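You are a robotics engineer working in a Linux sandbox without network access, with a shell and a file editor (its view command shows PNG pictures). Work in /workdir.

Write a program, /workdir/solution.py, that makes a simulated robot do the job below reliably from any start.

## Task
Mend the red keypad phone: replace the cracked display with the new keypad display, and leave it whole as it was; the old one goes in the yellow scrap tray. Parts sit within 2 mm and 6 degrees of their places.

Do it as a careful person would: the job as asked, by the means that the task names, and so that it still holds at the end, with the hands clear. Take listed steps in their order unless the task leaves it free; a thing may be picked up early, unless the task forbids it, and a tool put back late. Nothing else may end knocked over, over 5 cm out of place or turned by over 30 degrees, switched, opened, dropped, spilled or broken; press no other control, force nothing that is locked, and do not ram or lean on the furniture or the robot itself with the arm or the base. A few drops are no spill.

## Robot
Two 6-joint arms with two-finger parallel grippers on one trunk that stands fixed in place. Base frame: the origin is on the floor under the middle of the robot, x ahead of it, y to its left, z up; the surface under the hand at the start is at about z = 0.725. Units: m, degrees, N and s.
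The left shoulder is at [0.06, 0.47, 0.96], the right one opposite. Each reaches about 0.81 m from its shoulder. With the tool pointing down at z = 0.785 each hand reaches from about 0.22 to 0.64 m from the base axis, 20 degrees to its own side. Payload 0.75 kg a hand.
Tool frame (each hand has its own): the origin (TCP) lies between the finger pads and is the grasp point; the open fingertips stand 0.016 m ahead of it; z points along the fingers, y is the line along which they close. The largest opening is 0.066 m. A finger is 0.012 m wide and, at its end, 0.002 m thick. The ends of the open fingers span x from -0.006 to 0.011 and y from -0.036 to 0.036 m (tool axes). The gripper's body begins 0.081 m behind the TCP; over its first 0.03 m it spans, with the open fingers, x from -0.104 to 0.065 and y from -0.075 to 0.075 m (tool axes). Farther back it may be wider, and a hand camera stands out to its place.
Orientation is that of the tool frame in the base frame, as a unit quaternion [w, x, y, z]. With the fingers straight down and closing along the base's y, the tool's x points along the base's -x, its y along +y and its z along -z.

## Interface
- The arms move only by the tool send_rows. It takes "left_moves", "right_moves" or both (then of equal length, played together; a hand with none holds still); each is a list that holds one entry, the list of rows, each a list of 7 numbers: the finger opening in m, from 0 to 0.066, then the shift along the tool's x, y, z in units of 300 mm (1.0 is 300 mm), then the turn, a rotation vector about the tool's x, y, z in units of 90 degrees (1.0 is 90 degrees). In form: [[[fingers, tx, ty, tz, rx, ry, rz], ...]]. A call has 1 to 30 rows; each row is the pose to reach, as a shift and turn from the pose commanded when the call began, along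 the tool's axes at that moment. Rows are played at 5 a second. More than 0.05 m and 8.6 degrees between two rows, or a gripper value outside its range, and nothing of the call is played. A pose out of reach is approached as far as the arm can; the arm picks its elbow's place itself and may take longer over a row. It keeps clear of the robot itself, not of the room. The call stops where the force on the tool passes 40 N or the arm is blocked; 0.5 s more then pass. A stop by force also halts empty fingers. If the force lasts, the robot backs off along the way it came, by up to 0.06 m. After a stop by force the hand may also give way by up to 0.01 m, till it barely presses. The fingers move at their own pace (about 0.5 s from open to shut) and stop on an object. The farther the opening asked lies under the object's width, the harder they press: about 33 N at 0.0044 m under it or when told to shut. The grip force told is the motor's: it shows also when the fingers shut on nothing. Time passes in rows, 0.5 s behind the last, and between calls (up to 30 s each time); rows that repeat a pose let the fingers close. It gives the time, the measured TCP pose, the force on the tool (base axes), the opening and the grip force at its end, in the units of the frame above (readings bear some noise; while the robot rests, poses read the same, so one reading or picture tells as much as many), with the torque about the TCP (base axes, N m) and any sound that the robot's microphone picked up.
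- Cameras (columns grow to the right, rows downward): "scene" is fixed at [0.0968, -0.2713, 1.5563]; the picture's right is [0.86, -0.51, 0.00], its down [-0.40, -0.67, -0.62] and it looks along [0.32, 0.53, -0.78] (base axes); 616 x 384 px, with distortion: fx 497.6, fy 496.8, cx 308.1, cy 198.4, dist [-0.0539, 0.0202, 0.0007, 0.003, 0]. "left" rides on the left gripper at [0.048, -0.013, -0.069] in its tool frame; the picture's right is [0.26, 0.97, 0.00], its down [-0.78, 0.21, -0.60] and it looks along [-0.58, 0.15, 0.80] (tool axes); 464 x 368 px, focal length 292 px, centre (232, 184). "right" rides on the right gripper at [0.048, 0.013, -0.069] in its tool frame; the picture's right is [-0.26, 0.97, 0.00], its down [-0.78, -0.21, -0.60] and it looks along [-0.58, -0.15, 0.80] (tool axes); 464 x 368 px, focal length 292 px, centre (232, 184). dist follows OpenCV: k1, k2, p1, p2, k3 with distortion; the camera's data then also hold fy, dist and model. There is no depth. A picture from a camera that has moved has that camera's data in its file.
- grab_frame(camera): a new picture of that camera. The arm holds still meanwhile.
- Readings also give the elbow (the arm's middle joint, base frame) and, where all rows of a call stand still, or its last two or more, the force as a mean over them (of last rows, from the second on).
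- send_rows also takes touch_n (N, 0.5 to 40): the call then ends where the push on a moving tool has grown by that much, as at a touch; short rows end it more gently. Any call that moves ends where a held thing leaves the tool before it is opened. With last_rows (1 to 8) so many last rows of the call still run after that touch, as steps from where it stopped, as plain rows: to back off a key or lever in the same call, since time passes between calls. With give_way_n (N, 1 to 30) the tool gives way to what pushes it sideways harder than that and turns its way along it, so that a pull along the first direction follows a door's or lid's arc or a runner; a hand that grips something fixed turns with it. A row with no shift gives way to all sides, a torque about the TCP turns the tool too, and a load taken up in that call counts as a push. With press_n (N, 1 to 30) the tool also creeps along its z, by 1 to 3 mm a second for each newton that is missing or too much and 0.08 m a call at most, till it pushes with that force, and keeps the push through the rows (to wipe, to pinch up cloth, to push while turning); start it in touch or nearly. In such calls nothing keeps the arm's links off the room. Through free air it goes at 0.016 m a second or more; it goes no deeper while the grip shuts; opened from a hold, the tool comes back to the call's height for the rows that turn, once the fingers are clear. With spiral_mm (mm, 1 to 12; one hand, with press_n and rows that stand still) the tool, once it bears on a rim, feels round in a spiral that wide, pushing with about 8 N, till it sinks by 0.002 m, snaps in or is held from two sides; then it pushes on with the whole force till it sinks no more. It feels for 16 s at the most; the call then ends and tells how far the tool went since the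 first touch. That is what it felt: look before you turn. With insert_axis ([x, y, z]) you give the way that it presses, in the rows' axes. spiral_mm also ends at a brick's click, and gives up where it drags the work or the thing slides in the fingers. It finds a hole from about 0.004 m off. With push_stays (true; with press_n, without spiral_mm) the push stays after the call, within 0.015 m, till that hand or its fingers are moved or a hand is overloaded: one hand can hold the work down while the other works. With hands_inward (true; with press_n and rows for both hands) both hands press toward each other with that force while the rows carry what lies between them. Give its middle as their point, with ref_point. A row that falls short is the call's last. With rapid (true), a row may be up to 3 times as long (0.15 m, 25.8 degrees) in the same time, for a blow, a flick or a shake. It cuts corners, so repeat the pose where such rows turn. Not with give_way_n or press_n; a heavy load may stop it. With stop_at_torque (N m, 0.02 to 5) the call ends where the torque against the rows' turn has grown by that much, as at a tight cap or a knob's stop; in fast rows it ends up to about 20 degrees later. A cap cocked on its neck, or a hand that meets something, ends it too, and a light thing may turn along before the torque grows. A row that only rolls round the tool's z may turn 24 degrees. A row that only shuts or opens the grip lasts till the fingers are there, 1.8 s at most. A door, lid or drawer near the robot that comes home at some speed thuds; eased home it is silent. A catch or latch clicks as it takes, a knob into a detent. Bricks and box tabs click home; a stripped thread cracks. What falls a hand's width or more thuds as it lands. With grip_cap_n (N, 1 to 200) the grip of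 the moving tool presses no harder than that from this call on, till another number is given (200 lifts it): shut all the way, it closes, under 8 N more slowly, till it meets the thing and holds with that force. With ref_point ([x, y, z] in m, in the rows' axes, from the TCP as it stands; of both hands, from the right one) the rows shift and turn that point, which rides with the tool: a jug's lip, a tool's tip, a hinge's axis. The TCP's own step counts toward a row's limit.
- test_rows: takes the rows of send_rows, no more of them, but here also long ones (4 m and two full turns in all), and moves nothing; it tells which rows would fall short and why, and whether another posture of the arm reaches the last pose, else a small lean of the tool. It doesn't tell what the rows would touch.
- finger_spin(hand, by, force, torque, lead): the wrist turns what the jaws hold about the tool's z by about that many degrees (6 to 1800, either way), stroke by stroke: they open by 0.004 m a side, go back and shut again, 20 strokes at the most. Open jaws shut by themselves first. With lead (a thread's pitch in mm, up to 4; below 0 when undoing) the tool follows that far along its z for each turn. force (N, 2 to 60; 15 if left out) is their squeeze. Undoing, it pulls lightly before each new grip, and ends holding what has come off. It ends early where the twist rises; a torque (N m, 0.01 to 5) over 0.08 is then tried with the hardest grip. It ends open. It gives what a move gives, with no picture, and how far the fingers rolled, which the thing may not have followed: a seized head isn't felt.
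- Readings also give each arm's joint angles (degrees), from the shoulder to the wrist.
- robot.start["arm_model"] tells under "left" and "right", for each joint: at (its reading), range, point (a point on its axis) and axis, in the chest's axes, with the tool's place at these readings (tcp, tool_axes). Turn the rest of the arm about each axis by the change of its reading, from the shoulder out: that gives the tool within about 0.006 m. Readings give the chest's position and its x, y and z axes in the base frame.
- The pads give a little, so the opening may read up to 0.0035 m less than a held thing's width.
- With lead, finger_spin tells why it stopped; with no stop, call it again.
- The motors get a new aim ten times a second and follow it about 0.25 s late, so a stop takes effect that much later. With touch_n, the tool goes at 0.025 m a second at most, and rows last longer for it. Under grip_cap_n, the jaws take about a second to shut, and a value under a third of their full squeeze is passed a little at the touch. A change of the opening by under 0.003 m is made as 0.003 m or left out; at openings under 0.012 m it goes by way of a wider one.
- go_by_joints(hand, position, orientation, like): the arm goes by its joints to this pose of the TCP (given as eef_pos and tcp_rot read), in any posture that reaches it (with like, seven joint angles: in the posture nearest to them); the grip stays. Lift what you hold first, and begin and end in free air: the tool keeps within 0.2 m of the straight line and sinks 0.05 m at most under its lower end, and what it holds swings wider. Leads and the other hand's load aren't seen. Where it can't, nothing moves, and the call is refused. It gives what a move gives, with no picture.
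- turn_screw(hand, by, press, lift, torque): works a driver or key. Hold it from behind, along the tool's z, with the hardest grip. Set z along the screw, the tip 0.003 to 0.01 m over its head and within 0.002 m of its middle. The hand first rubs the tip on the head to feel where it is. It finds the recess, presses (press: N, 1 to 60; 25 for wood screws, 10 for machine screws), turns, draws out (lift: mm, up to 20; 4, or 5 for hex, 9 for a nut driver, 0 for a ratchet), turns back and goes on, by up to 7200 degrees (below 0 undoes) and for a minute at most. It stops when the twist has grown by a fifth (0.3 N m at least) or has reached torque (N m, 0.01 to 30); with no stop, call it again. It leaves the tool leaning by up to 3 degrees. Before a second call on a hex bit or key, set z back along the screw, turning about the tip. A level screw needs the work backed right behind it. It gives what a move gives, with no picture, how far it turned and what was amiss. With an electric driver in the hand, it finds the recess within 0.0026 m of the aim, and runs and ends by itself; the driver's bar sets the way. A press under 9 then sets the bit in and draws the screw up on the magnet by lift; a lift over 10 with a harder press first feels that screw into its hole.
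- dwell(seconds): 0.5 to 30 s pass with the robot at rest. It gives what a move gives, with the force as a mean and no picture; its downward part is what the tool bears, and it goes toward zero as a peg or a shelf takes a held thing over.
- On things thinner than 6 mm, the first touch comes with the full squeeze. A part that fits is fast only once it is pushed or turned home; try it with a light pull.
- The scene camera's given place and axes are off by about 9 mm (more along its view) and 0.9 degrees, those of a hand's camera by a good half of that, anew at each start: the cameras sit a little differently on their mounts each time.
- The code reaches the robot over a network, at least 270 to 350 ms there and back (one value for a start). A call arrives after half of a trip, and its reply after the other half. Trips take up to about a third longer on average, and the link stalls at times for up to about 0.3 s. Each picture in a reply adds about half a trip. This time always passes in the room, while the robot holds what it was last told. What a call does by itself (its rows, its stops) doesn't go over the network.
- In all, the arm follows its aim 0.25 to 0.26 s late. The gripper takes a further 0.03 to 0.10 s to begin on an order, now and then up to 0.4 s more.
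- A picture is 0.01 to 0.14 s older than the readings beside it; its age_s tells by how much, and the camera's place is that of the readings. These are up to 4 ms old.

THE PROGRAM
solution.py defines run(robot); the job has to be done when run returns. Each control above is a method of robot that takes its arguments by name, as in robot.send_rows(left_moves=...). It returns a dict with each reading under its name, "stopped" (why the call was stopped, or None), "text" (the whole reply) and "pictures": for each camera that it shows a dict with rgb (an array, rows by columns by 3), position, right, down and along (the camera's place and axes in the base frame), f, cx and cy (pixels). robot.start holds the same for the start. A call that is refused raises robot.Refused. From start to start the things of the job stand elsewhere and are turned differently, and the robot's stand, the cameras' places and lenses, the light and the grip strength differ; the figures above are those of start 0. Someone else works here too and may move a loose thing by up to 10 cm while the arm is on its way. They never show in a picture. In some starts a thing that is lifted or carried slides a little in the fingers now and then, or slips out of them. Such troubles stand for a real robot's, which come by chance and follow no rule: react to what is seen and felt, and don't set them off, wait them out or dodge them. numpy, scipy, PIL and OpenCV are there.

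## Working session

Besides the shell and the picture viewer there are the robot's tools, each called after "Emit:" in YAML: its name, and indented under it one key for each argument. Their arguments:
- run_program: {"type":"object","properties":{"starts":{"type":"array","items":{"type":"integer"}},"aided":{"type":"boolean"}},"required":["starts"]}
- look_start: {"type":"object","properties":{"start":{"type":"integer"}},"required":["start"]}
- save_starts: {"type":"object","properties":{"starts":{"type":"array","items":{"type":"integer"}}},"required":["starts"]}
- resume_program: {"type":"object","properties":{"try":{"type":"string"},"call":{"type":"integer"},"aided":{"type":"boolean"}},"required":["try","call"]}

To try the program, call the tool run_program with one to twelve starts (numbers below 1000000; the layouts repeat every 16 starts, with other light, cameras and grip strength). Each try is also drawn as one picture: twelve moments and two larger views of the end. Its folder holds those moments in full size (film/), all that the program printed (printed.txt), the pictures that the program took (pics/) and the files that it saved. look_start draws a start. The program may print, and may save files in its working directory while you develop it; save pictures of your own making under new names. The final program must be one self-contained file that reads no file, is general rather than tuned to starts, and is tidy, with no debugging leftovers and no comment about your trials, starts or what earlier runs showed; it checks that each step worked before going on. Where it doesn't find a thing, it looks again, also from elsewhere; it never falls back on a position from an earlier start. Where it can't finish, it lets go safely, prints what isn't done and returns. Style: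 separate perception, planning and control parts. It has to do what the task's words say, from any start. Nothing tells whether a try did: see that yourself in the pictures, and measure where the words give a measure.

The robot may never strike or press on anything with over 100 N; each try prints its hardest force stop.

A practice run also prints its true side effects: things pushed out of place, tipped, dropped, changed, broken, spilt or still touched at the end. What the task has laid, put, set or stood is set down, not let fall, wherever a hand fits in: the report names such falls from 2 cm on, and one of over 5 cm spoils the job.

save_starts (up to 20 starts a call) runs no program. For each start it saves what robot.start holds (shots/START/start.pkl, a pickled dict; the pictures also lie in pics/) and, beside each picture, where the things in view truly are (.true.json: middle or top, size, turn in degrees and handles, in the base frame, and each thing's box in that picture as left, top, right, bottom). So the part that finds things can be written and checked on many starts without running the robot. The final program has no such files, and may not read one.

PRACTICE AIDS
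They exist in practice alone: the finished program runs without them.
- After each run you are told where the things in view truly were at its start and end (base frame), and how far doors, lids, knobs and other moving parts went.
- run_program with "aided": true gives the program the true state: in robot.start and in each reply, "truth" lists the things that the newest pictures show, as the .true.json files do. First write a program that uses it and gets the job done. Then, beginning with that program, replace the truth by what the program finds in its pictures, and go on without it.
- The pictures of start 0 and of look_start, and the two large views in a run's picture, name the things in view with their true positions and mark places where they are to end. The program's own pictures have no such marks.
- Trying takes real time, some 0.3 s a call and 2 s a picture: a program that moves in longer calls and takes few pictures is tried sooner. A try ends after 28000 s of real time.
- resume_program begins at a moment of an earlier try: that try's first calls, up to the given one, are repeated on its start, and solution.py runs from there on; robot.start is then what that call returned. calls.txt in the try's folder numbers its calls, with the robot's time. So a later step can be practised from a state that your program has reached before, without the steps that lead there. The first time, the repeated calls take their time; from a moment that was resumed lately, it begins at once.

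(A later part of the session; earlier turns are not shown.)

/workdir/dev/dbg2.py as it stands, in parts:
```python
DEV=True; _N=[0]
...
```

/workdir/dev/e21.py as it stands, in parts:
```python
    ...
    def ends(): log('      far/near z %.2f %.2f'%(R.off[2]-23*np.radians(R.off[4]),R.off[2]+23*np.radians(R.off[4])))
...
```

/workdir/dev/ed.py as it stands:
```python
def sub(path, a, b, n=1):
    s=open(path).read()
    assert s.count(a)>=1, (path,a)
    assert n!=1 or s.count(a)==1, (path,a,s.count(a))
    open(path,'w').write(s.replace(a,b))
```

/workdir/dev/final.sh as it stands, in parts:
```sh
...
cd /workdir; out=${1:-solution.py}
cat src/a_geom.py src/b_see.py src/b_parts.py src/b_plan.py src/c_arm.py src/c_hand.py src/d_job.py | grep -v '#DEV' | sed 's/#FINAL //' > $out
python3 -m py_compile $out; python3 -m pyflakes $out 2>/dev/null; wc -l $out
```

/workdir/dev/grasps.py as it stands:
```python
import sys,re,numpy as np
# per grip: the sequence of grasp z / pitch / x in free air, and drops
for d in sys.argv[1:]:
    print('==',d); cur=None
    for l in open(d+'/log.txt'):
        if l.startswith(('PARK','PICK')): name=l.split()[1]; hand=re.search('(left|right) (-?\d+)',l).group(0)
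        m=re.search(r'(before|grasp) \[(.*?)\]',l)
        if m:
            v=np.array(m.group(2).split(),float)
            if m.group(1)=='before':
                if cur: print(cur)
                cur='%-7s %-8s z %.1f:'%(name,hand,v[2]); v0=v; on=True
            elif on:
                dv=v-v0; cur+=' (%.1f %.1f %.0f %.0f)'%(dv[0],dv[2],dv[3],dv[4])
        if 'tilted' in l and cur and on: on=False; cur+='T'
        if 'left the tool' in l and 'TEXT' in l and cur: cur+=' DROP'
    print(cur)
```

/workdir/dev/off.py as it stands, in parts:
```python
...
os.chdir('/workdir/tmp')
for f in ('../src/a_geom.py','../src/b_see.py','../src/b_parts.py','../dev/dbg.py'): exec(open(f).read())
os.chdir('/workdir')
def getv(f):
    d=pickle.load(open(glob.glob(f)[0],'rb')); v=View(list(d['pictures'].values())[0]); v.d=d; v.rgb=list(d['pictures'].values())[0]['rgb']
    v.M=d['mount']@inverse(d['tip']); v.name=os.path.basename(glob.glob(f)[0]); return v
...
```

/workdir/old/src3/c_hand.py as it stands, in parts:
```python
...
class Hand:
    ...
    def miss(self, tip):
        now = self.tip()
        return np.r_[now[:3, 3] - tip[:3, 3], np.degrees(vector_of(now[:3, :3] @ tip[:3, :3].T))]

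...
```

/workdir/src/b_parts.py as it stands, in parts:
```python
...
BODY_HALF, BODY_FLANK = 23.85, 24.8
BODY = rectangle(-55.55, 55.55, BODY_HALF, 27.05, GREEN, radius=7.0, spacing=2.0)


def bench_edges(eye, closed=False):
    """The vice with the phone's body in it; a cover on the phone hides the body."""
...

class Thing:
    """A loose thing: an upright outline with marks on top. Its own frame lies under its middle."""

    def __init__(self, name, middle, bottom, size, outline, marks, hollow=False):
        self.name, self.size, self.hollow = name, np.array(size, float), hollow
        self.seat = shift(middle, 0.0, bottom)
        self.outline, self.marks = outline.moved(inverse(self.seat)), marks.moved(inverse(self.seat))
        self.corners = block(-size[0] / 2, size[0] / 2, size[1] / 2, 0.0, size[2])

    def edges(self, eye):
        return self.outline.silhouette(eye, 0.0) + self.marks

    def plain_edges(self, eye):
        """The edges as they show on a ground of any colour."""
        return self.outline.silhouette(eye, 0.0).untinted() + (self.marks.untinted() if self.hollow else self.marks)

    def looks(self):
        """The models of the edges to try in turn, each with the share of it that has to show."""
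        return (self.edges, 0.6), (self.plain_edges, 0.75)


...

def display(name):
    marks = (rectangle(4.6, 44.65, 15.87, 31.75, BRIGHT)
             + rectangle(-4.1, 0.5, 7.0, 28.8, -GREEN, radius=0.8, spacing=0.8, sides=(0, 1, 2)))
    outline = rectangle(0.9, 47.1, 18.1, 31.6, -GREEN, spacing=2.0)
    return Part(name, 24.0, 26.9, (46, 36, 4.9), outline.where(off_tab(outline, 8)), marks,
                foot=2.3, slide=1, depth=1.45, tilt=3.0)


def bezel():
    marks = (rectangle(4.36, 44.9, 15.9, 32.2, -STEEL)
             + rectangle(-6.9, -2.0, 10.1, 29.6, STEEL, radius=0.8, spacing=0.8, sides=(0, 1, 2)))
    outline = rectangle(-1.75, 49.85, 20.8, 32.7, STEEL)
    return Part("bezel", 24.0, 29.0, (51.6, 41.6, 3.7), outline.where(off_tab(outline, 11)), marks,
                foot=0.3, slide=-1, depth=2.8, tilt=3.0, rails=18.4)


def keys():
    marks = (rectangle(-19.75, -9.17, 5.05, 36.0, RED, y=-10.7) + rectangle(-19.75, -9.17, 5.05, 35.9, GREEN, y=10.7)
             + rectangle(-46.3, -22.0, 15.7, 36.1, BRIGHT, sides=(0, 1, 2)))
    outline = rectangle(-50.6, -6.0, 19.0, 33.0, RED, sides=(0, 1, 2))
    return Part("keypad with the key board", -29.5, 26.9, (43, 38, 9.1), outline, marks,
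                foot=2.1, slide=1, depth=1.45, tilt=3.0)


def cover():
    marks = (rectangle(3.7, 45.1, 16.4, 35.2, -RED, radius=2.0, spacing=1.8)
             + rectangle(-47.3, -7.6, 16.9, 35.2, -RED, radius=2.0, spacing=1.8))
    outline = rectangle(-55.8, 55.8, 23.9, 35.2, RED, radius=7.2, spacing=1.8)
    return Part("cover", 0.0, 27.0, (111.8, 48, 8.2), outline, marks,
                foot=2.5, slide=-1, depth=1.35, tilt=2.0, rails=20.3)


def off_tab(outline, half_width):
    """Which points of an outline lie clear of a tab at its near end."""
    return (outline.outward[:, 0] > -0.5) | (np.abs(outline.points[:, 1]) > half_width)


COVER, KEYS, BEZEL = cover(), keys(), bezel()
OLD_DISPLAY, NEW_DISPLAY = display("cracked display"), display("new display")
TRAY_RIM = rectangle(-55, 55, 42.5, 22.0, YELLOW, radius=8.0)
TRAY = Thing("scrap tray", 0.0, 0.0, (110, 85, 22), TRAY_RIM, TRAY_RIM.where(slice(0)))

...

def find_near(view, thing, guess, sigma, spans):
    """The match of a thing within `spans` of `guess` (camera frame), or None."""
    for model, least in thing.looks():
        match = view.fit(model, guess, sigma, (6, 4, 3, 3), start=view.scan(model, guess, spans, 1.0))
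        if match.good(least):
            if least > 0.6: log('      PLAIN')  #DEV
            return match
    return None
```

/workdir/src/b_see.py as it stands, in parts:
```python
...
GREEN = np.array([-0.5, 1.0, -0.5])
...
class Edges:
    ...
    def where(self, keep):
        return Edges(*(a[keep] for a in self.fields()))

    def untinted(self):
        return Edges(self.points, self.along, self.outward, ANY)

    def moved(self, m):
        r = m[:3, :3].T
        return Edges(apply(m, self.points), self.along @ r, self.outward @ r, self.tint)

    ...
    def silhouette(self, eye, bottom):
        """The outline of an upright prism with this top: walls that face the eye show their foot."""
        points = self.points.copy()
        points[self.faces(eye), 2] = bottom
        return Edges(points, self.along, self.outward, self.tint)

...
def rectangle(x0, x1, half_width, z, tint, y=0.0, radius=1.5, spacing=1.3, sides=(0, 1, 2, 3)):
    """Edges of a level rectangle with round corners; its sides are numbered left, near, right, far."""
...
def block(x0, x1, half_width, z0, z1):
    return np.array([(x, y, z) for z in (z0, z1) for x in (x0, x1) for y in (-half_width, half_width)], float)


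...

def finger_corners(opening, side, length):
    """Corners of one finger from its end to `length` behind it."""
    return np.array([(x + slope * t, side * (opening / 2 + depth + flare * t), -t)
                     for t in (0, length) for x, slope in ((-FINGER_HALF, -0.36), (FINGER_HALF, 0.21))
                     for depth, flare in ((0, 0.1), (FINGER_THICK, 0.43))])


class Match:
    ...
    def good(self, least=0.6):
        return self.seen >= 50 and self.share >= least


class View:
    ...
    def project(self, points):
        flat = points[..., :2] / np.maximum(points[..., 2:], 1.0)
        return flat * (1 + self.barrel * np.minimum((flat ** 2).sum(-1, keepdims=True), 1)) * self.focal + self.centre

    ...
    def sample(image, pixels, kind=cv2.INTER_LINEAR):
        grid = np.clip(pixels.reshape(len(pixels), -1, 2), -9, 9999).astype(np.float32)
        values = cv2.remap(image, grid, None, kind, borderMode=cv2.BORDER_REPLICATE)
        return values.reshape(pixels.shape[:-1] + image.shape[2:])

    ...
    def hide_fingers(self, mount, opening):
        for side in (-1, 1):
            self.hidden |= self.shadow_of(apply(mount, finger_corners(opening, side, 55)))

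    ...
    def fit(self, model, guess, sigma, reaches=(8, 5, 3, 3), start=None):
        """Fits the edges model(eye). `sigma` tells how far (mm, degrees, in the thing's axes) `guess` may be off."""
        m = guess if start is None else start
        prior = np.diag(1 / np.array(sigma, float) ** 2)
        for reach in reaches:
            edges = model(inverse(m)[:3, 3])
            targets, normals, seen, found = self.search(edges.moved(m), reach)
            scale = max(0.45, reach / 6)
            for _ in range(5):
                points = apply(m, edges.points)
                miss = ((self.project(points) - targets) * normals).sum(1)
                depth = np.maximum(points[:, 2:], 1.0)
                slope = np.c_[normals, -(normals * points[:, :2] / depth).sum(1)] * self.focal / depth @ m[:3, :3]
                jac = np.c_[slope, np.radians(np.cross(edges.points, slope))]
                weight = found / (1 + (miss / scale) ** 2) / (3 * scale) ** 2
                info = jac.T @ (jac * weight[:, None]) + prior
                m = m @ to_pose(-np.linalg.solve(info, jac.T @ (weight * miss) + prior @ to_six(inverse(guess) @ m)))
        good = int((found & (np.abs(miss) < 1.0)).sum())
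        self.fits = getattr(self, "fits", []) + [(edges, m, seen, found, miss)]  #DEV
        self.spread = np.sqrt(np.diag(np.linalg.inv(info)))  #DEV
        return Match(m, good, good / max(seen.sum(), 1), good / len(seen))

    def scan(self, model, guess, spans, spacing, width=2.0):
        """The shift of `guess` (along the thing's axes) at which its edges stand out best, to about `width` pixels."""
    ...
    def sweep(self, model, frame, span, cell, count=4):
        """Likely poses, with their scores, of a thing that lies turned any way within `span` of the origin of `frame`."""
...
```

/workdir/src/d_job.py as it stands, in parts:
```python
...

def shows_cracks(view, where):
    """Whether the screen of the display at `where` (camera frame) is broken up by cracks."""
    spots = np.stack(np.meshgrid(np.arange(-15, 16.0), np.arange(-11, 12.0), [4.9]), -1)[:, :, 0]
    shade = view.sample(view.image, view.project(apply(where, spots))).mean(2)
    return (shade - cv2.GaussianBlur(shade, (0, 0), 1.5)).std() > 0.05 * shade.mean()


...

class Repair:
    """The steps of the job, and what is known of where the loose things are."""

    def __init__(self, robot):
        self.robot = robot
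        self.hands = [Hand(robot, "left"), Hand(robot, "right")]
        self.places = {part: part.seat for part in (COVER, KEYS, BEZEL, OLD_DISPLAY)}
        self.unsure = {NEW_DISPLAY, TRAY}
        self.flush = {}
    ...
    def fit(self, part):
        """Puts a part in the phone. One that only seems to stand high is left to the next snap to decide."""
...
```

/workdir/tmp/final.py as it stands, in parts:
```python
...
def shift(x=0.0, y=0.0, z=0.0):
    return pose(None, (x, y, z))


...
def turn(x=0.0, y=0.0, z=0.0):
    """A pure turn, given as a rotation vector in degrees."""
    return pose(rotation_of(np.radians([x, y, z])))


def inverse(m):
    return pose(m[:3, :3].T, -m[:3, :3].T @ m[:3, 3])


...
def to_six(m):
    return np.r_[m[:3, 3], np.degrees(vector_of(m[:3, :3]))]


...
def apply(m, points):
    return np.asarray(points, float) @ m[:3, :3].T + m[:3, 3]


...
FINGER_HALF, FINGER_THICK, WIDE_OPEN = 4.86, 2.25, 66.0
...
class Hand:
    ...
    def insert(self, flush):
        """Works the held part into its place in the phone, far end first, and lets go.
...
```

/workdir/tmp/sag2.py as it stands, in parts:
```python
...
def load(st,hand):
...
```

View /workdir/tmp/m.png

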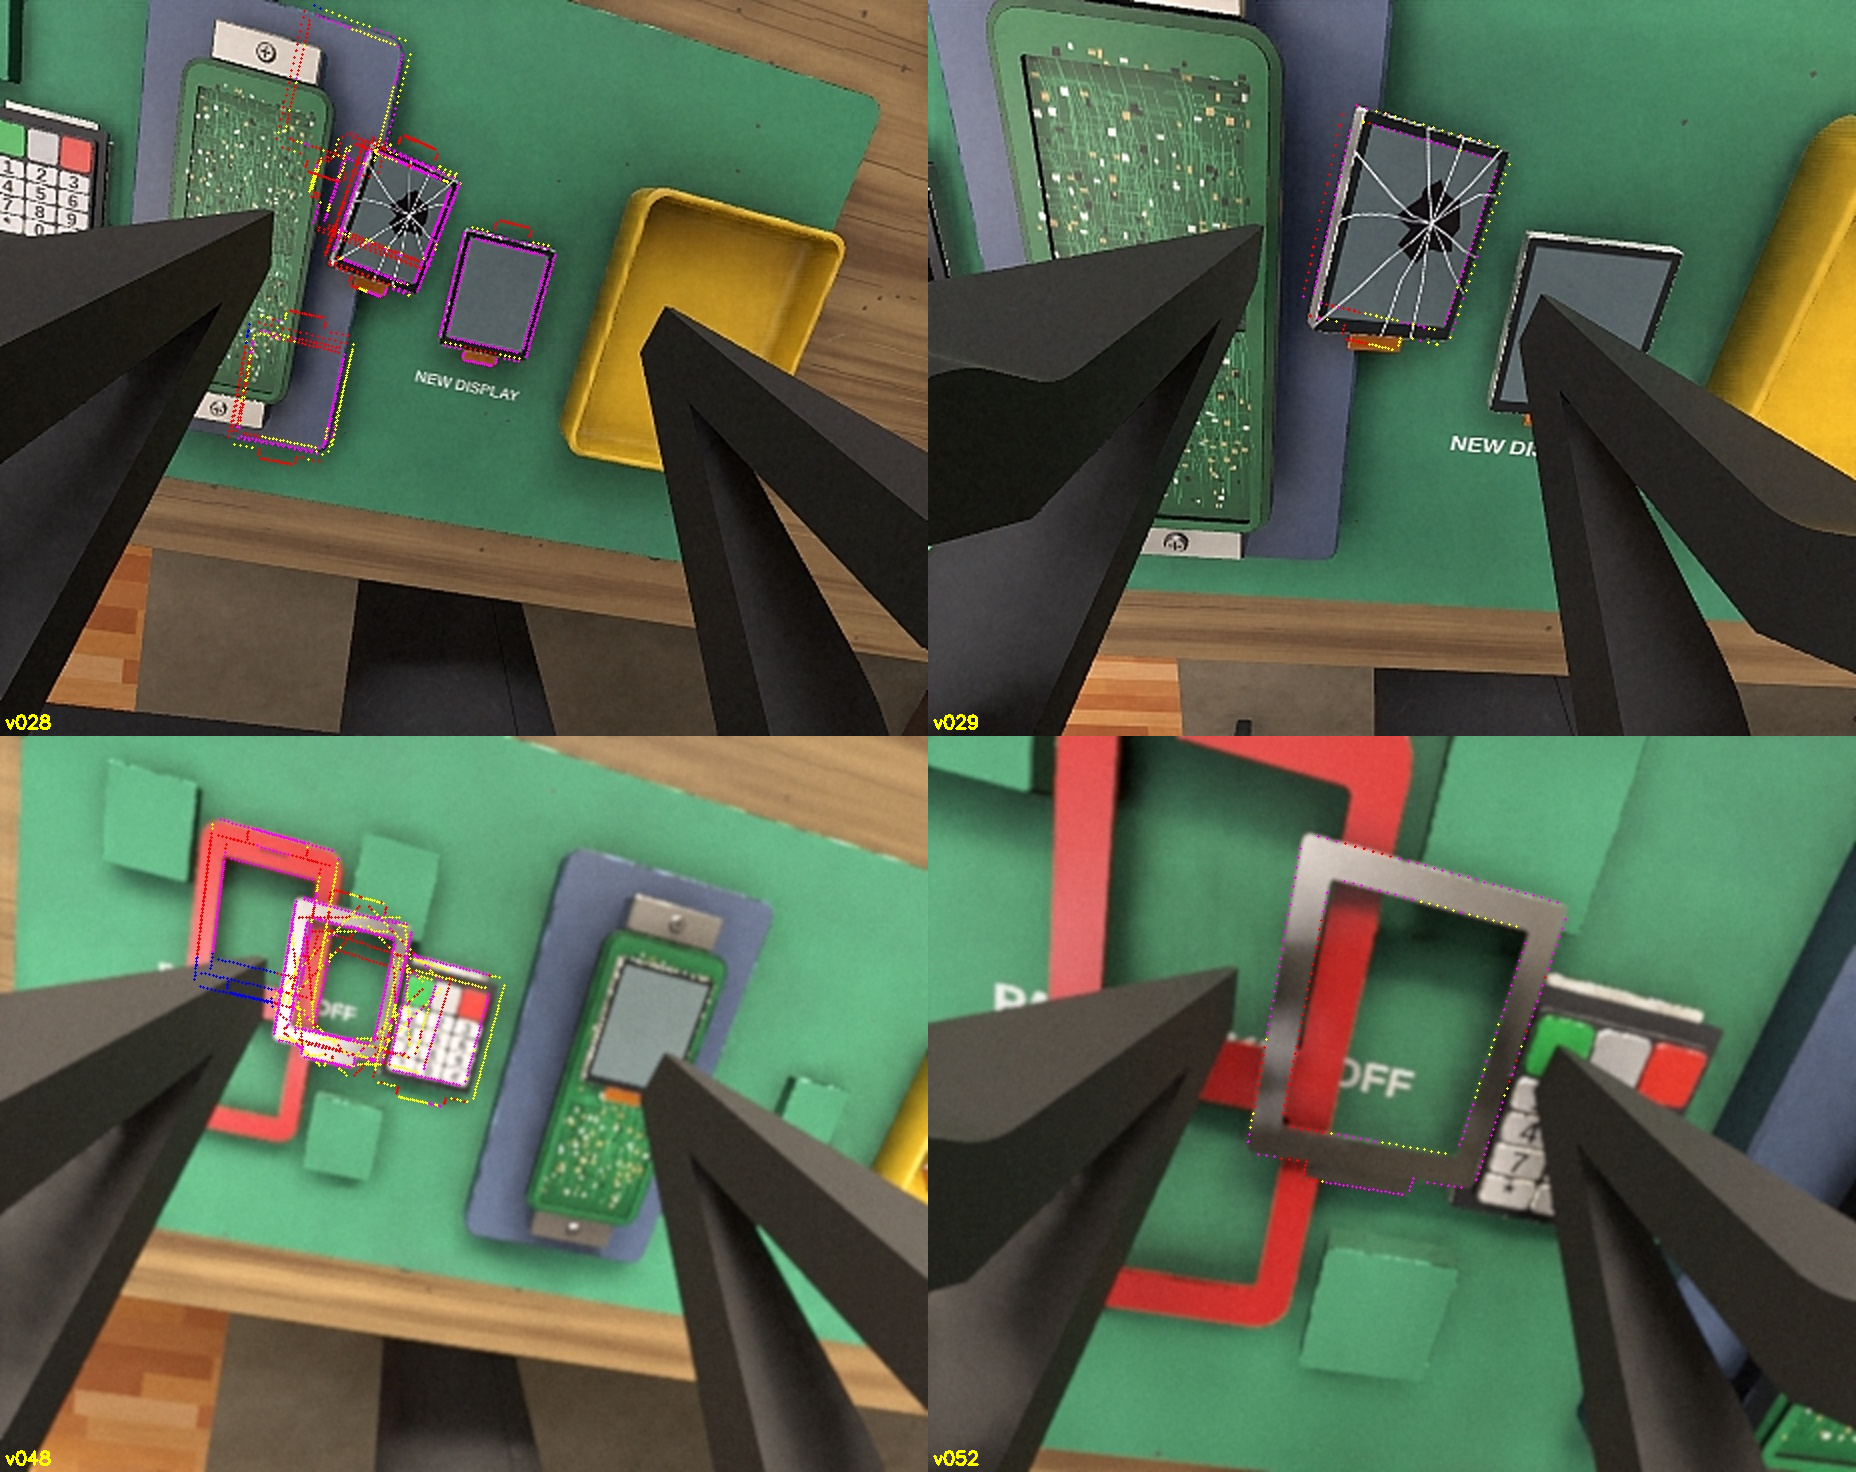

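```bash
cd /workdir; sed -n 112,130p runs/063_start38/calls.txt | cut -c1-260; python3 dev/grasps.py runs/063_start* | tail -60; python3 - <<'E'
import pickle
s=pickle.load(open('shots/0/start.pkl','rb'))
for h in ('left','right'):
    m=s['arm_model'][h]; print(h,m['range'],m['axis'],m['at'])
E
```

```text
112 156.8 s go_by_joints
113 157.8 s go_by_joints
114 159.2 s send_rows
115 160.3 s go_by_joints
116 161.3 s go_by_joints
117 161.6 s grab_frame
118 164.0 s send_rows
119 165.5 s send_rows
120 167.4 s send_rows
121 168.8 s send_rows
122 170.4 s send_rows
123 171.4 s go_by_joints
124 172.5 s go_by_joints
125 174.3 s send_rows
126 175.7 s send_rows
127 177.0 s send_rows
128 178.4 s send_rows
129 180.4 s send_rows
130 182.8 s send_rows
cracked left 9   z 3.6: (0.7 0.0 -0 -0) (0.8 0.4 -1 -0)
new     left 9   z 3.2: (0.1 -0.4 1 0) (-0.0 -0.7 1 0) (0.0 -0.6 2 0) (-0.0 -0.7 1 0) (0.1 -0.5 2 1)T
bezel   left 9   z 1.3: (-0.4 -0.1 0 -0) (-0.4 0.0 -0 -0) (-0.4 0.1 -0 -0) (-0.4 0.1 0 -0) (0.0 0.1 0 1)T
keypad  left 6   z 3.0: (0.5 -0.1 -0 0) (0.4 -0.5 -0 0) (0.7 -0.2 -0 -1) (0.4 -0.6 -1 0) (0.5 -0.4 -0 1)T
cover   left 9   z 3.2: (-0.1 -0.4 -0 -0) (-0.1 -0.4 -0 -0) (-0.1 -0.4 -0 -0) (-0.1 -0.4 -0 -0) (-0.1 -0.5 -0 0)T
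== runs/063_start27
cover   left 9   z 3.3: (0.4 0.1 0 -0) (0.6 0.3 0 -0)
keypad  left 9   z 2.8: (-0.2 -0.1 -0 -0) (-0.2 0.0 0 -0)
bezel   left 9   z 1.0: (1.0 0.2 0 -1) (0.9 -0.5 0 1)
cracked left 24  z 4.4: (-0.9 -0.2 0 -1) (-0.7 -0.1 -0 1)
new     left 9   z 3.2: (0.0 0.9 -0 0) (0.0 0.7 -0 0) (0.0 0.7 -0 0) (0.0 0.7 -0 0) (0.0 0.6 -1 1)T
bezel   left 9   z 1.3: (0.9 -0.6 1 -0) (1.0 -0.2 1 -1) (1.0 -0.2 1 -1) (1.0 -0.3 1 -0) (0.9 -0.4 1 -0)T
keypad  left 9   z 3.2: (-0.3 0.2 0 0) (-0.3 0.2 0 0) (-0.2 0.1 0 -1) (-0.3 0.0 0 -0) (-0.3 0.0 0 -0)T
cover   left 9   z 3.2: (-0.8 -0.1 0 0) (-0.8 0.0 0 0) (-0.9 -0.1 0 0) (-0.9 -0.0 0 0) (-0.8 -0.1 0 0)T
== runs/063_start28
cover   left 9   z 3.7: (-0.3 0.0 0 -0) (-0.3 0.1 0 -0)
keypad  left 9   z 2.9: (0.2 -0.1 -0 0) (0.2 0.0 -0 0)
bezel   left 9   z 1.0: (0.0 0.3 0 -0) (-0.0 -0.1 -0 0)
cracked left 15  z 3.5: (1.5 0.5 0 -0) (1.6 0.6 -0 -0)
new     left 9   z 3.0: (0.2 -0.6 2 0) (0.1 -0.8 2 0) (0.1 -0.8 2 0) (0.1 -0.8 2 0) (0.1 -0.7 2 0)T
bezel   left 9   z 1.3: (0.9 0.0 -0 -0) (0.9 0.3 -0 -0) (0.9 0.3 0 -0) (0.9 0.2 -0 -0) (0.9 0.0 0 0)T
keypad  left 9   z 2.9: (0.9 0.1 0 0) (0.9 0.2 0 -0) (0.9 0.2 0 -0) (0.9 0.1 0 0) (0.9 0.0 0 1)T
cover   left 9   z 3.6: (-0.5 -0.2 -0 0) (-0.5 -0.2 0 0) (-0.5 -0.2 -0 0) (-0.5 -0.3 -0 0) (-0.4 -0.3 -0 1)T
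== runs/063_start30
cover   left 9   z 3.3: (-0.6 0.1 0 0) (-0.7 0.2 0 0)
keypad  left 9   z 2.5: (1.6 0.3 -1 -0) (1.5 0.6 -0 0)
bezel   left 15  z 1.3: (-1.6 0.2 1 -0) (-1.6 -1.3 1 3)
cracked left 30  z 5.1: (0.2 -0.1 0 -2) (0.5 0.2 -0 2)
new     left 33  z 5.0: (-0.1 -0.4 -1 -0) (-0.1 -0.5 -0 -1) (-0.1 -0.7 -1 -1) (-0.0 -0.5 -1 -0) (0.0 -0.3 -0 2)T
bezel   left 15  z 1.9: (0.3 -0.3 -0 -1) DROP
== runs/063_start31
cover   left 9   z 3.3: (-1.4 0.1 0 0) (-1.5 0.2 0 0)
keypad  left 9   z 3.2: (-0.2 -0.0 -0 -0) (-0.2 0.1 0 -0)
bezel   left 15  z 1.6: (0.2 0.5 0 -0) (0.2 0.2 0 0)
cracked left 30  z 4.4: (0.0 0.0 -0 -1) (0.1 0.5 0 1)
new     left 30  z 4.5: (0.5 0.4 -0 -0) (0.5 0.3 -0 -1) (0.6 0.3 -0 -0) (0.5 0.2 -1 -0) (0.6 0.2 -0 3)T
bezel   left 15  z 1.7: (-0.7 -0.1 0 -0) (-0.8 0.1 -0 -0) (-0.8 0.2 1 -0) (-0.8 0.3 1 -0) (-0.8 -0.3 0 2)T
keypad  left 9   z 3.4: (0.1 -0.1 0 0) (0.1 -0.2 -0 -1) (0.1 -0.3 -0 -0) (0.0 -0.4 -0 -0) (0.0 -0.5 -0 0)T
cover   left 9   z 2.9: (1.4 0.4 -0 -0) (1.5 0.5 -0 -0) (1.4 0.5 -0 -0) (1.4 0.5 -0 -0) (1.4 0.4 -0 -0)T
== runs/063_start38
cover   left 9   z 3.0: (0.7 0.5 0 -0) (0.7 0.6 0 -0)
keypad  left 9   z 2.4: (0.4 0.1 -0 -0) (0.3 0.2 -0 0)
bezel   left 9   z 0.8: (-1.2 0.5 0 -0) (-1.2 0.3 0 0)
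cracked left -6  z 2.9: DROP
cracked left -6  z 2.9: (0.7 0.3 0 -0) (0.8 0.4 0 0)
new     left 24  z 4.0: (0.0 -0.9 -1 -0) (0.0 -1.1 -1 0) (0.0 -1.1 -1 -0) (0.0 -1.1 -1 0) (0.0 -1.2 -1 0)T
bezel   left 9   z 1.1: (0.1 -0.1 0 -0) DROP
bezel   left 9   z 1.2: (-0.2 -0.0 0 -0) (-0.3 -0.4 -1 0) (-0.3 -0.5 -1 0) (-0.3 -0.4 -1 0) (0.2 -0.7 0 3)T
keypad  left 9   z 2.6: (-0.3 -0.0 0 0) (-0.3 0.0 0 0) (-0.3 -0.1 -0 -0) (-0.4 -0.3 -0 -0) (-0.3 -0.2 0 1)T
keypad  left 9   z 2.6: (0.3 0.4 0 -1) (0.3 0.4 0 -1) (0.3 0.4 0 -1) (0.3 0.3 0 -1) (0.2 0.3 0 0)T
cover   left 9   z 3.4: (-0.4 -0.2 -0 0) (-0.5 -0.2 0 0) (-0.5 -0.2 -0 0) (-0.5 -0.2 -0 0) (-0.5 -0.3 -0 0)T
== runs/063_start41
cover   left 33  z 5.5: (0.0 -2.4 -0 -0) (-0.0 -2.5 -1 -0)
keypad  right 15 z 3.6: (0.7 0.2 0 -0) (0.6 0.4 -0 0)
bezel   right 24 z 2.5: (0.4 0.8 0 -0) (0.5 0.6 1 1)
cracked right 24 z 4.0: (0.9 0.4 -0 -1) (1.0 0.4 -0 -0)
new     right 24 z 3.8: (-0.2 -0.4 -1 0) (-0.3 -0.4 -1 -0) (-0.3 -0.4 -1 -0) (-0.3 -0.5 -1 -0) (-0.2 -0.5 -1 1)T
bezel   right 24 z 3.1: (0.5 0.0 0 -0) (0.4 0.0 0 -0) (0.4 -0.1 -0 -1) (0.5 0.0 0 -0) (0.7 -0.3 0 3)T
keypad  right 15 z 3.4: (0.2 0.1 0 0) (0.2 0.2 0 0) (0.2 -0.2 1 0) (0.2 -0.1 1 -0) (0.2 -0.1 1 -0)T
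cover   left 33  z 5.1: (-0.3 -0.1 -0 -0) (-0.3 -0.1 -1 0) (-0.3 -0.1 -1 0) (-0.3 -0.0 -0 0) (-0.3 -0.2 -1 1)T
left [[-175.0, 175.0], [-104.0, 70.0], [0.0, 0.0], [2.0, 178.0], [-175.0, 175.0], [-105.0, 126.0], [-175.0, 175.0]] [[0.0, 0.0, -1.0], [0.3171, 0.9484, 0.0], [0.0, 0.0, 0.0], [0.3171, 0.9484, 0.0], [-0.9272, 0.31, 0.2104], [0.3171, 0.9484, 0.0003], [0.0188, -0.0066, 0.9998]] [18.49, 0.11, 0.0, 102.03, -0.02, 79.0, 18.29]
right [[-175.0, 175.0], [-104.0, 70.0], [0.0, 0.0], [2.0, 178.0], [-175.0, 175.0], [-105.0, 126.0], [-175.0, 175.0]] [[0.0, 0.0, 1.0], [-0.8435, 0.5372, 0.0], [0.0, 0.0, 0.0], [-0.8435, 0.5372, 0.0], [0.5319, 0.8353, 0.1393], [-0.8436, 0.537, 0.0014], [-0.015, -0.0209, -0.9997]] [57.51, 43.48, 0.0, 38.52, 0.08, 99.48, 57.04]/workdir/dev/grasps.py:6: SyntaxWarning: invalid escape sequence '\d'
  if l.startswith(('PARK','PICK')): name=l.split()[1]; hand=re.search('(left|right) (-?\d+)',l).group(0)
```

```bash
cd /workdir
python3 - <<'E'
import sys; sys.path.insert(0,'dev')
from ed import sub
# ---- perception
sub('src/b_see.py','''        good = int((found & (np.abs(miss) < 1.0)).sum())
''','''        good = ((found & (np.abs(miss) < 1.0)) * np.where(edges.tint.any(1), 1.0, 0.85)).sum()
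''')
sub('src/b_see.py','''def finger_corners(opening, side, length):
    """Corners of one finger from its end to `length` behind it."""
    return np.array([(x + slope * t, side * (opening / 2 + depth + flare * t), -t)
                     for t in (0, length) for x, slope in ((-FINGER_HALF, -0.36), (FINGER_HALF, 0.21))
                     for depth, flare in ((0, 0.1), (FINGER_THICK, 0.43))])
''','''def finger_points(opening, lengths, sides=(-1, 1)):
    """Points round the fingers, at these lengths behind their ends."""
    return np.array([(x + slope * t, side * (opening / 2 + depth + flare * t), -t)
                     for side in sides for t in lengths for x, slope in ((-FINGER_HALF, -0.36), (0, 0), (FINGER_HALF, 0.21))
                     for depth, flare in ((0, 0.1), (FINGER_THICK, 0.43))])
''')
sub('src/b_see.py','finger_corners(opening, side, 55)','finger_points(opening, (0, 55), [side])')
s=open('src/b_parts.py').read()
a=s.index('class Thing:'); b=s.index('def display(')
s=s[:a]+'''def patch(x0, x1, half_width, y=0.0):
    """The low and the high corner of a level rectangle."""
    return np.array([(x0, y - half_width), (x1, y + half_width)], float)


def covers(area, points, margin):
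    return ((points[..., :2] > area[0] - margin) & (points[..., :2] < area[1] + margin)).all(-1)


class Solid:
    """A block that stands on a patch, perhaps with upright holes through it."""

    def __init__(self, area, top, holes=()):
        self.area, self.top, self.holes = area, top, holes

    def clearance(self, points, margin):
        """How high each point stands over it; infinite for those that are more than `margin` beside it."""
        over = covers(self.area, points, margin)
        for hole in self.holes:
            over &= ~covers(hole, points, -margin)
        return np.where(over, points[..., 2] - self.top, np.inf)


class Thing:
    """A loose thing: an upright outline with marks on top. Its own frame lies under its middle."""

    def __init__(self, name, middle, bottom, size, outline, marks, holes=()):
        self.name, self.size = name, np.array(size, float)
        self.seat = shift(middle, 0.0, bottom)
        self.outline, self.marks = outline.moved(inverse(self.seat)), marks.moved(inverse(self.seat))
        self.corners = block(-size[0] / 2, size[0] / 2, size[1] / 2, 0.0, size[2])
        self.solid = Solid(patch(-size[0] / 2, size[0] / 2, size[1] / 2), size[2], [hole - (middle, 0) for hole in holes])

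    def edges(self, eye):
        return self.outline.silhouette(eye, 0.0) + self.marks

    def plain_edges(self, eye):
        """The edges as they show on a ground of any colour."""
        return self.outline.silhouette(eye, 0.0).untinted() + (self.marks.untinted() if self.solid.holes else self.marks)


class Pinch:
    """A place to grip: the fingers close along the y of `frame` on something `width` wide, less a `tab` that they may miss."""

    def __init__(self, frame, width, tab=0.0):
        self.frame, self.width, self.tab = frame, width, tab


class Part(Thing):
    """A part of the phone.

    The fingers' lowest corner grips it `foot` above its underside, on sides that are `flank` high; `lengthwise` is
    the way to grip it where those are not free. It goes into a pocket (`slide` 1) or over a step (-1) that is
    `depth` high. One that snaps home is pressed at `rails` to either side.
    """

    def __init__(self, *shape, foot, flank, lengthwise, slide, depth, tilt, rails=None):
        super().__init__(*shape)
        self.foot, self.flank, self.slide, self.depth, self.tilt, self.rails = foot, flank, slide, depth, tilt, rails
        self.pinches = [Pinch(shift(share * self.size[0]), self.size[1]) for share in (0, -0.15, 0.15, -0.3, 0.3)] + [lengthwise]


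'''+s[b:]
s=s.replace('''                foot=2.3, slide=1, depth=1.45, tilt=3.0)''','''                foot=2.3, flank=4.9, lengthwise=Pinch(shift(-2.5) @ turn(z=90), 51.0, 5.0), slide=1, depth=1.45, tilt=3.0)''')
s=s.replace('''outline.where(off_tab(outline, 11)), marks,
                foot=0.3, slide=-1, depth=2.8, tilt=3.0, rails=18.4)''','''outline.where(off_tab(outline, 11)), marks, [patch(4.4, 44.9, 15.9)],
                foot=0.3, flank=3.7, lengthwise=Pinch(shift(-2.5) @ turn(z=90), 56.7, 5.1),
                slide=-1, depth=2.8, tilt=3.0, rails=18.4)''')
s=s.replace('''                foot=2.1, slide=1, depth=1.45, tilt=3.0)''','''                foot=2.1, flank=4.1, lengthwise=Pinch(shift(2.6) @ turn(z=90), 48.2, 5.2), slide=1, depth=1.45, tilt=3.0)''')
s=s.replace('''(111.8, 48, 8.2), outline, marks,
                foot=2.5, slide=-1, depth=1.35, tilt=2.0, rails=20.3)''','''(111.8, 48, 8.2), outline, marks, [patch(3.7, 45.1, 16.4), patch(-47.3, -7.6, 16.9)],
                foot=2.5, flank=8.2, lengthwise=Pinch(shift(-2.0) @ turn(z=90), 11.3),
                slide=-1, depth=1.35, tilt=2.0, rails=20.3)''')
s=s.replace('''TRAY_RIM.where(slice(0)))''','''TRAY_RIM.where(slice(0)), [patch(-52, 52, 39.5)])''')
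a=s.index('def find_near(')
s=s[:a]+'''def tilted_starts(m):
    return [m @ turn(x, y) for x, y in ((0, 0), (14, 0), (-14, 0), (28, 0), (-28, 0), (0, 14), (0, -14))]


def find_near(view, thing, guess, sigma, spans):
    """The match of a thing within `spans` of `guess` (camera frame), or None. It may have tilted, or lie on anything."""
    def attempt(model, start, sigma):
        return view.fit(model, start, sigma, (6, 4, 3, 3), start=view.scan(model, start, spans, 1.0))

    match = attempt(thing.edges, guess, sigma)
    for starts, loose, margin in (([guess], sigma, 0.03), (tilted_starts(guess), ASKEW, 0.1)):
        if match.share < 0.8:
            rival = max((attempt(model, start, loose) for model in (thing.edges, thing.plain_edges) for start in starts),
                        key=lambda rival: rival.whole)
            if rival.whole > match.whole + margin:
                log('      RIVAL %.2f %.2f -> %.2f %.2f' % (match.share, match.whole, rival.share, rival.whole), to_six(inverse(match.pose) @ rival.pose)); view.fit(thing.plain_edges, rival.pose, (0.1,) * 6, (3,)); view.fits = view.fits[-1:]  #DEV
                match = rival
            else: view.fits = view.fits[:1]  #DEV
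    return match if match.good() else None


def shows_cracks(view, where):
    """Whether the screen of the display at `where` (camera frame) is broken up by cracks."""
    spots = np.stack(np.meshgrid(np.arange(-15, 16.0), np.arange(-11, 12.0), [4.9]), -1)[:, :, 0]
    shade = view.sample(view.image, view.project(apply(where, spots))).mean(2)
    return (shade - cv2.GaussianBlur(shade, (0, 0), 1.5)).std() > 0.05 * shade.mean()


def sightings(view, model, frames, askew):
    """Good matches of a model in the planes of these frames (camera frame), each given with its span."""
    peaks = sorted((peak for frame, span in frames for peak in view.sweep(model, frame, span, 2.0)), key=lambda peak: -peak[1])
    starts = [start for start, score in peaks[:12] if score > 0.33]
    if askew:
        matches = [view.fit(model, m, ASKEW, (6, 4, 3, 3)) for start in starts for m in tilted_starts(start)]
    else:
        matches = [view.fit(model, start, (5, 5, 4, 2, 2, 5), (6, 4, 3, 3)) for start in starts]
    return [match for match in matches if match.good(0.65) and match.whole > 0.5]


def spot(view, bench, thing, point, others):
    """The pose of a thing that a picture shows round `point` on the bench (camera frame), or None.

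    It is first taken to lie flat, then to lean on something. What lies at the places of the `others` is not taken for it.
    """
    def is_it(match):
        return (not any(np.linalg.norm((inverse(bench) @ match.pose - other)[:3, 3]) < 8 for other in others)
                and not any(rival.whole > match.whole and np.linalg.norm((rival.pose - match.pose)[:3, 3]) < 20 for rival in matches)
                and (thing not in (OLD_DISPLAY, NEW_DISPLAY) or shows_cracks(view, match.pose) == (thing is OLD_DISPLAY)))

    flat, leaning = [(bench @ shift(*point, 0 if thing is TRAY else 3), 150)], []
    if thing is not TRAY and abs(point[1]) < 110:
        flat += [(bench @ shift(z=28), 60), (bench @ shift(z=12), 80)]
        leaning = [(bench @ shift(0, side * y, z) @ turn(x=-side * tilt), 56)
                   for side in (-1, 1) for y, z in LEDGES for tilt in (22, 38, 54)]
    matches, best = [], None
    for frames, askew in [(flat, False)] + [(flat + leaning, True)] * (thing is not TRAY):
        for model in (thing.edges, thing.plain_edges):
            matches += sightings(view, model, frames, askew)
            best = max(filter(is_it, matches), key=lambda match: match.whole, default=None)
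            log('   spot', view.name, thing.name, model.__name__, askew, len(matches), best and (to_six(inverse(bench) @ best.pose).round(), '%.2f %.2f' % (best.share, best.whole))); view.fits = []  #DEV
            if best: view.fit(model, best.pose, (0.1,) * 6, (3,))  #DEV
            if best and best.share > 0.82:
                return inverse(bench) @ best.pose
    return inverse(bench) @ best.pose if best else None
'''
s=s.replace('''BODY = rectangle(-55.55, 55.55, BODY_HALF, 27.05, GREEN, radius=7.0, spacing=2.0)
''','''BODY = rectangle(-55.55, 55.55, BODY_HALF, 27.05, GREEN, radius=7.0, spacing=2.0)
LEDGES = ((41.9, 11.5), (BODY_HALF, 27.5))  # y and z of the edges on which a fallen part may lean
ASKEW = (5, 5, 6, 12, 12, 6)
''')
open('src/b_parts.py','w').write(s)
s=open('src/d_job.py').read()
a=s.index('def shows_cracks'); b=s.index('class Repair')
open('src/d_job.py','w').write(s[:a]+s[b:])
E
cat > tmp/t1.py <<'E'
exec(open('/workdir/dev/off.py').read())
import time
log=print
def others(run,k):
    return []
for f,thing,pt in (('runs/063_start16/v028.pkl',OLD_DISPLAY,(15,-70)),('runs/063_start30/v048.pkl',BEZEL,(10,90)),('runs/063_start38/v053.pkl',BEZEL,(10,110)),('runs/063_start38/v027.pkl',OLD_DISPLAY,(24,0)),('runs/063_start19/v048.pkl',BEZEL,(0,200)),('runs/063_start16/v004.pkl',NEW_DISPLAY,(0,-130))):
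    v=getv(f); v.hide_fingers(v.d['mount'],v.d['opening']); t=time.time()
    w=spot(v,v.M,thing,pt,[]); print(f,None if w is None else to_six(w),'%.1f s'%(time.time()-t))
v=getv('runs/063_start16/v029.pkl'); v.hide_fingers(v.d['mount'],v.d['opening']); t=time.time()
m=find_near(v,OLD_DISPLAY,v.M@shift(20,-49,11)@turn(z=-8),(4,4,3,1.5,1.5,4),(20,20,0)); print(m.share,to_six(inverse(v.M)@m.pose),time.time()-t)
E
python3 tmp/t1.py
```

```text
   spot v028.pkl cracked display edges False 5 (array([ 20., -49.,  10.,   0.,   0.,  -8.]), '0.76 0.76')
   spot v028.pkl cracked display plain_edges False 6 (array([ 20., -49.,  10.,   0.,   0.,  -8.]), '0.76 0.76')
   spot v028.pkl cracked display edges True 73 (array([ 20., -49.,  10.,  25.,   2.,  -9.]), '0.81 0.81')
   spot v028.pkl cracked display plain_edges True 96 (array([ 20., -49.,  10.,  25.,   2.,  -9.]), '0.81 0.81')
runs/063_start16/v028.pkl [ 19.73 -49.07  10.23  25.14   2.08  -9.27] 9.0 s
   spot v048.pkl bezel edges False 0 None
   spot v048.pkl bezel plain_edges False 1 (array([ 12., 112.,   9.,   1.,  -0.,  -0.]), '0.79 0.79')
   spot v048.pkl bezel edges True 1 (array([ 12., 112.,   9.,   1.,  -0.,  -0.]), '0.79 0.79')
   spot v048.pkl bezel plain_edges True 9 (array([ 12., 112.,   8.,   6.,  -0.,  -0.]), '0.80 0.80')
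runs/063_start30/v048.pkl [ 12.11 112.     8.44   5.85  -0.27  -0.47] 13.3 s
   spot v053.pkl bezel edges False 0 None
   spot v053.pkl bezel plain_edges False 1 (array([ 13., 132.,   9.,   0.,   0.,   0.]), '0.85 0.82')
runs/063_start38/v053.pkl [ 13.17 132.06   8.79   0.15   0.35   0.42] 2.0 s
   spot v027.pkl cracked display edges False 2 (array([28., -1., 30.,  0.,  0., -0.]), '0.84 0.84')
runs/063_start38/v027.pkl [27.62 -1.19 29.55  0.09  0.48 -0.07] 0.6 s
   spot v048.pkl bezel edges False 2 (array([ -3., 203.,   1.,   0.,   0.,   0.]), '1.00 1.00')
runs/063_start19/v048.pkl [ -2.77 202.74   0.81   0.05   0.05   0.17] 0.3 s
   spot v004.pkl new display edges False 2 (array([ -2., -95.,   7.,  -0.,   0.,   0.]), '0.92 0.92')
runs/063_start16/v004.pkl [ -1.93 -95.11   7.48  -0.29   0.21   0.1 ] 0.3 s
      RIVAL 0.55 0.55 -> 0.84 0.84 [-0.01 -0.42  2.68 23.17  2.69 -0.84]
0.839572192513369 [ 19.35 -49.13   9.19  24.05   2.18  -9.48] 0.695326566696167
```

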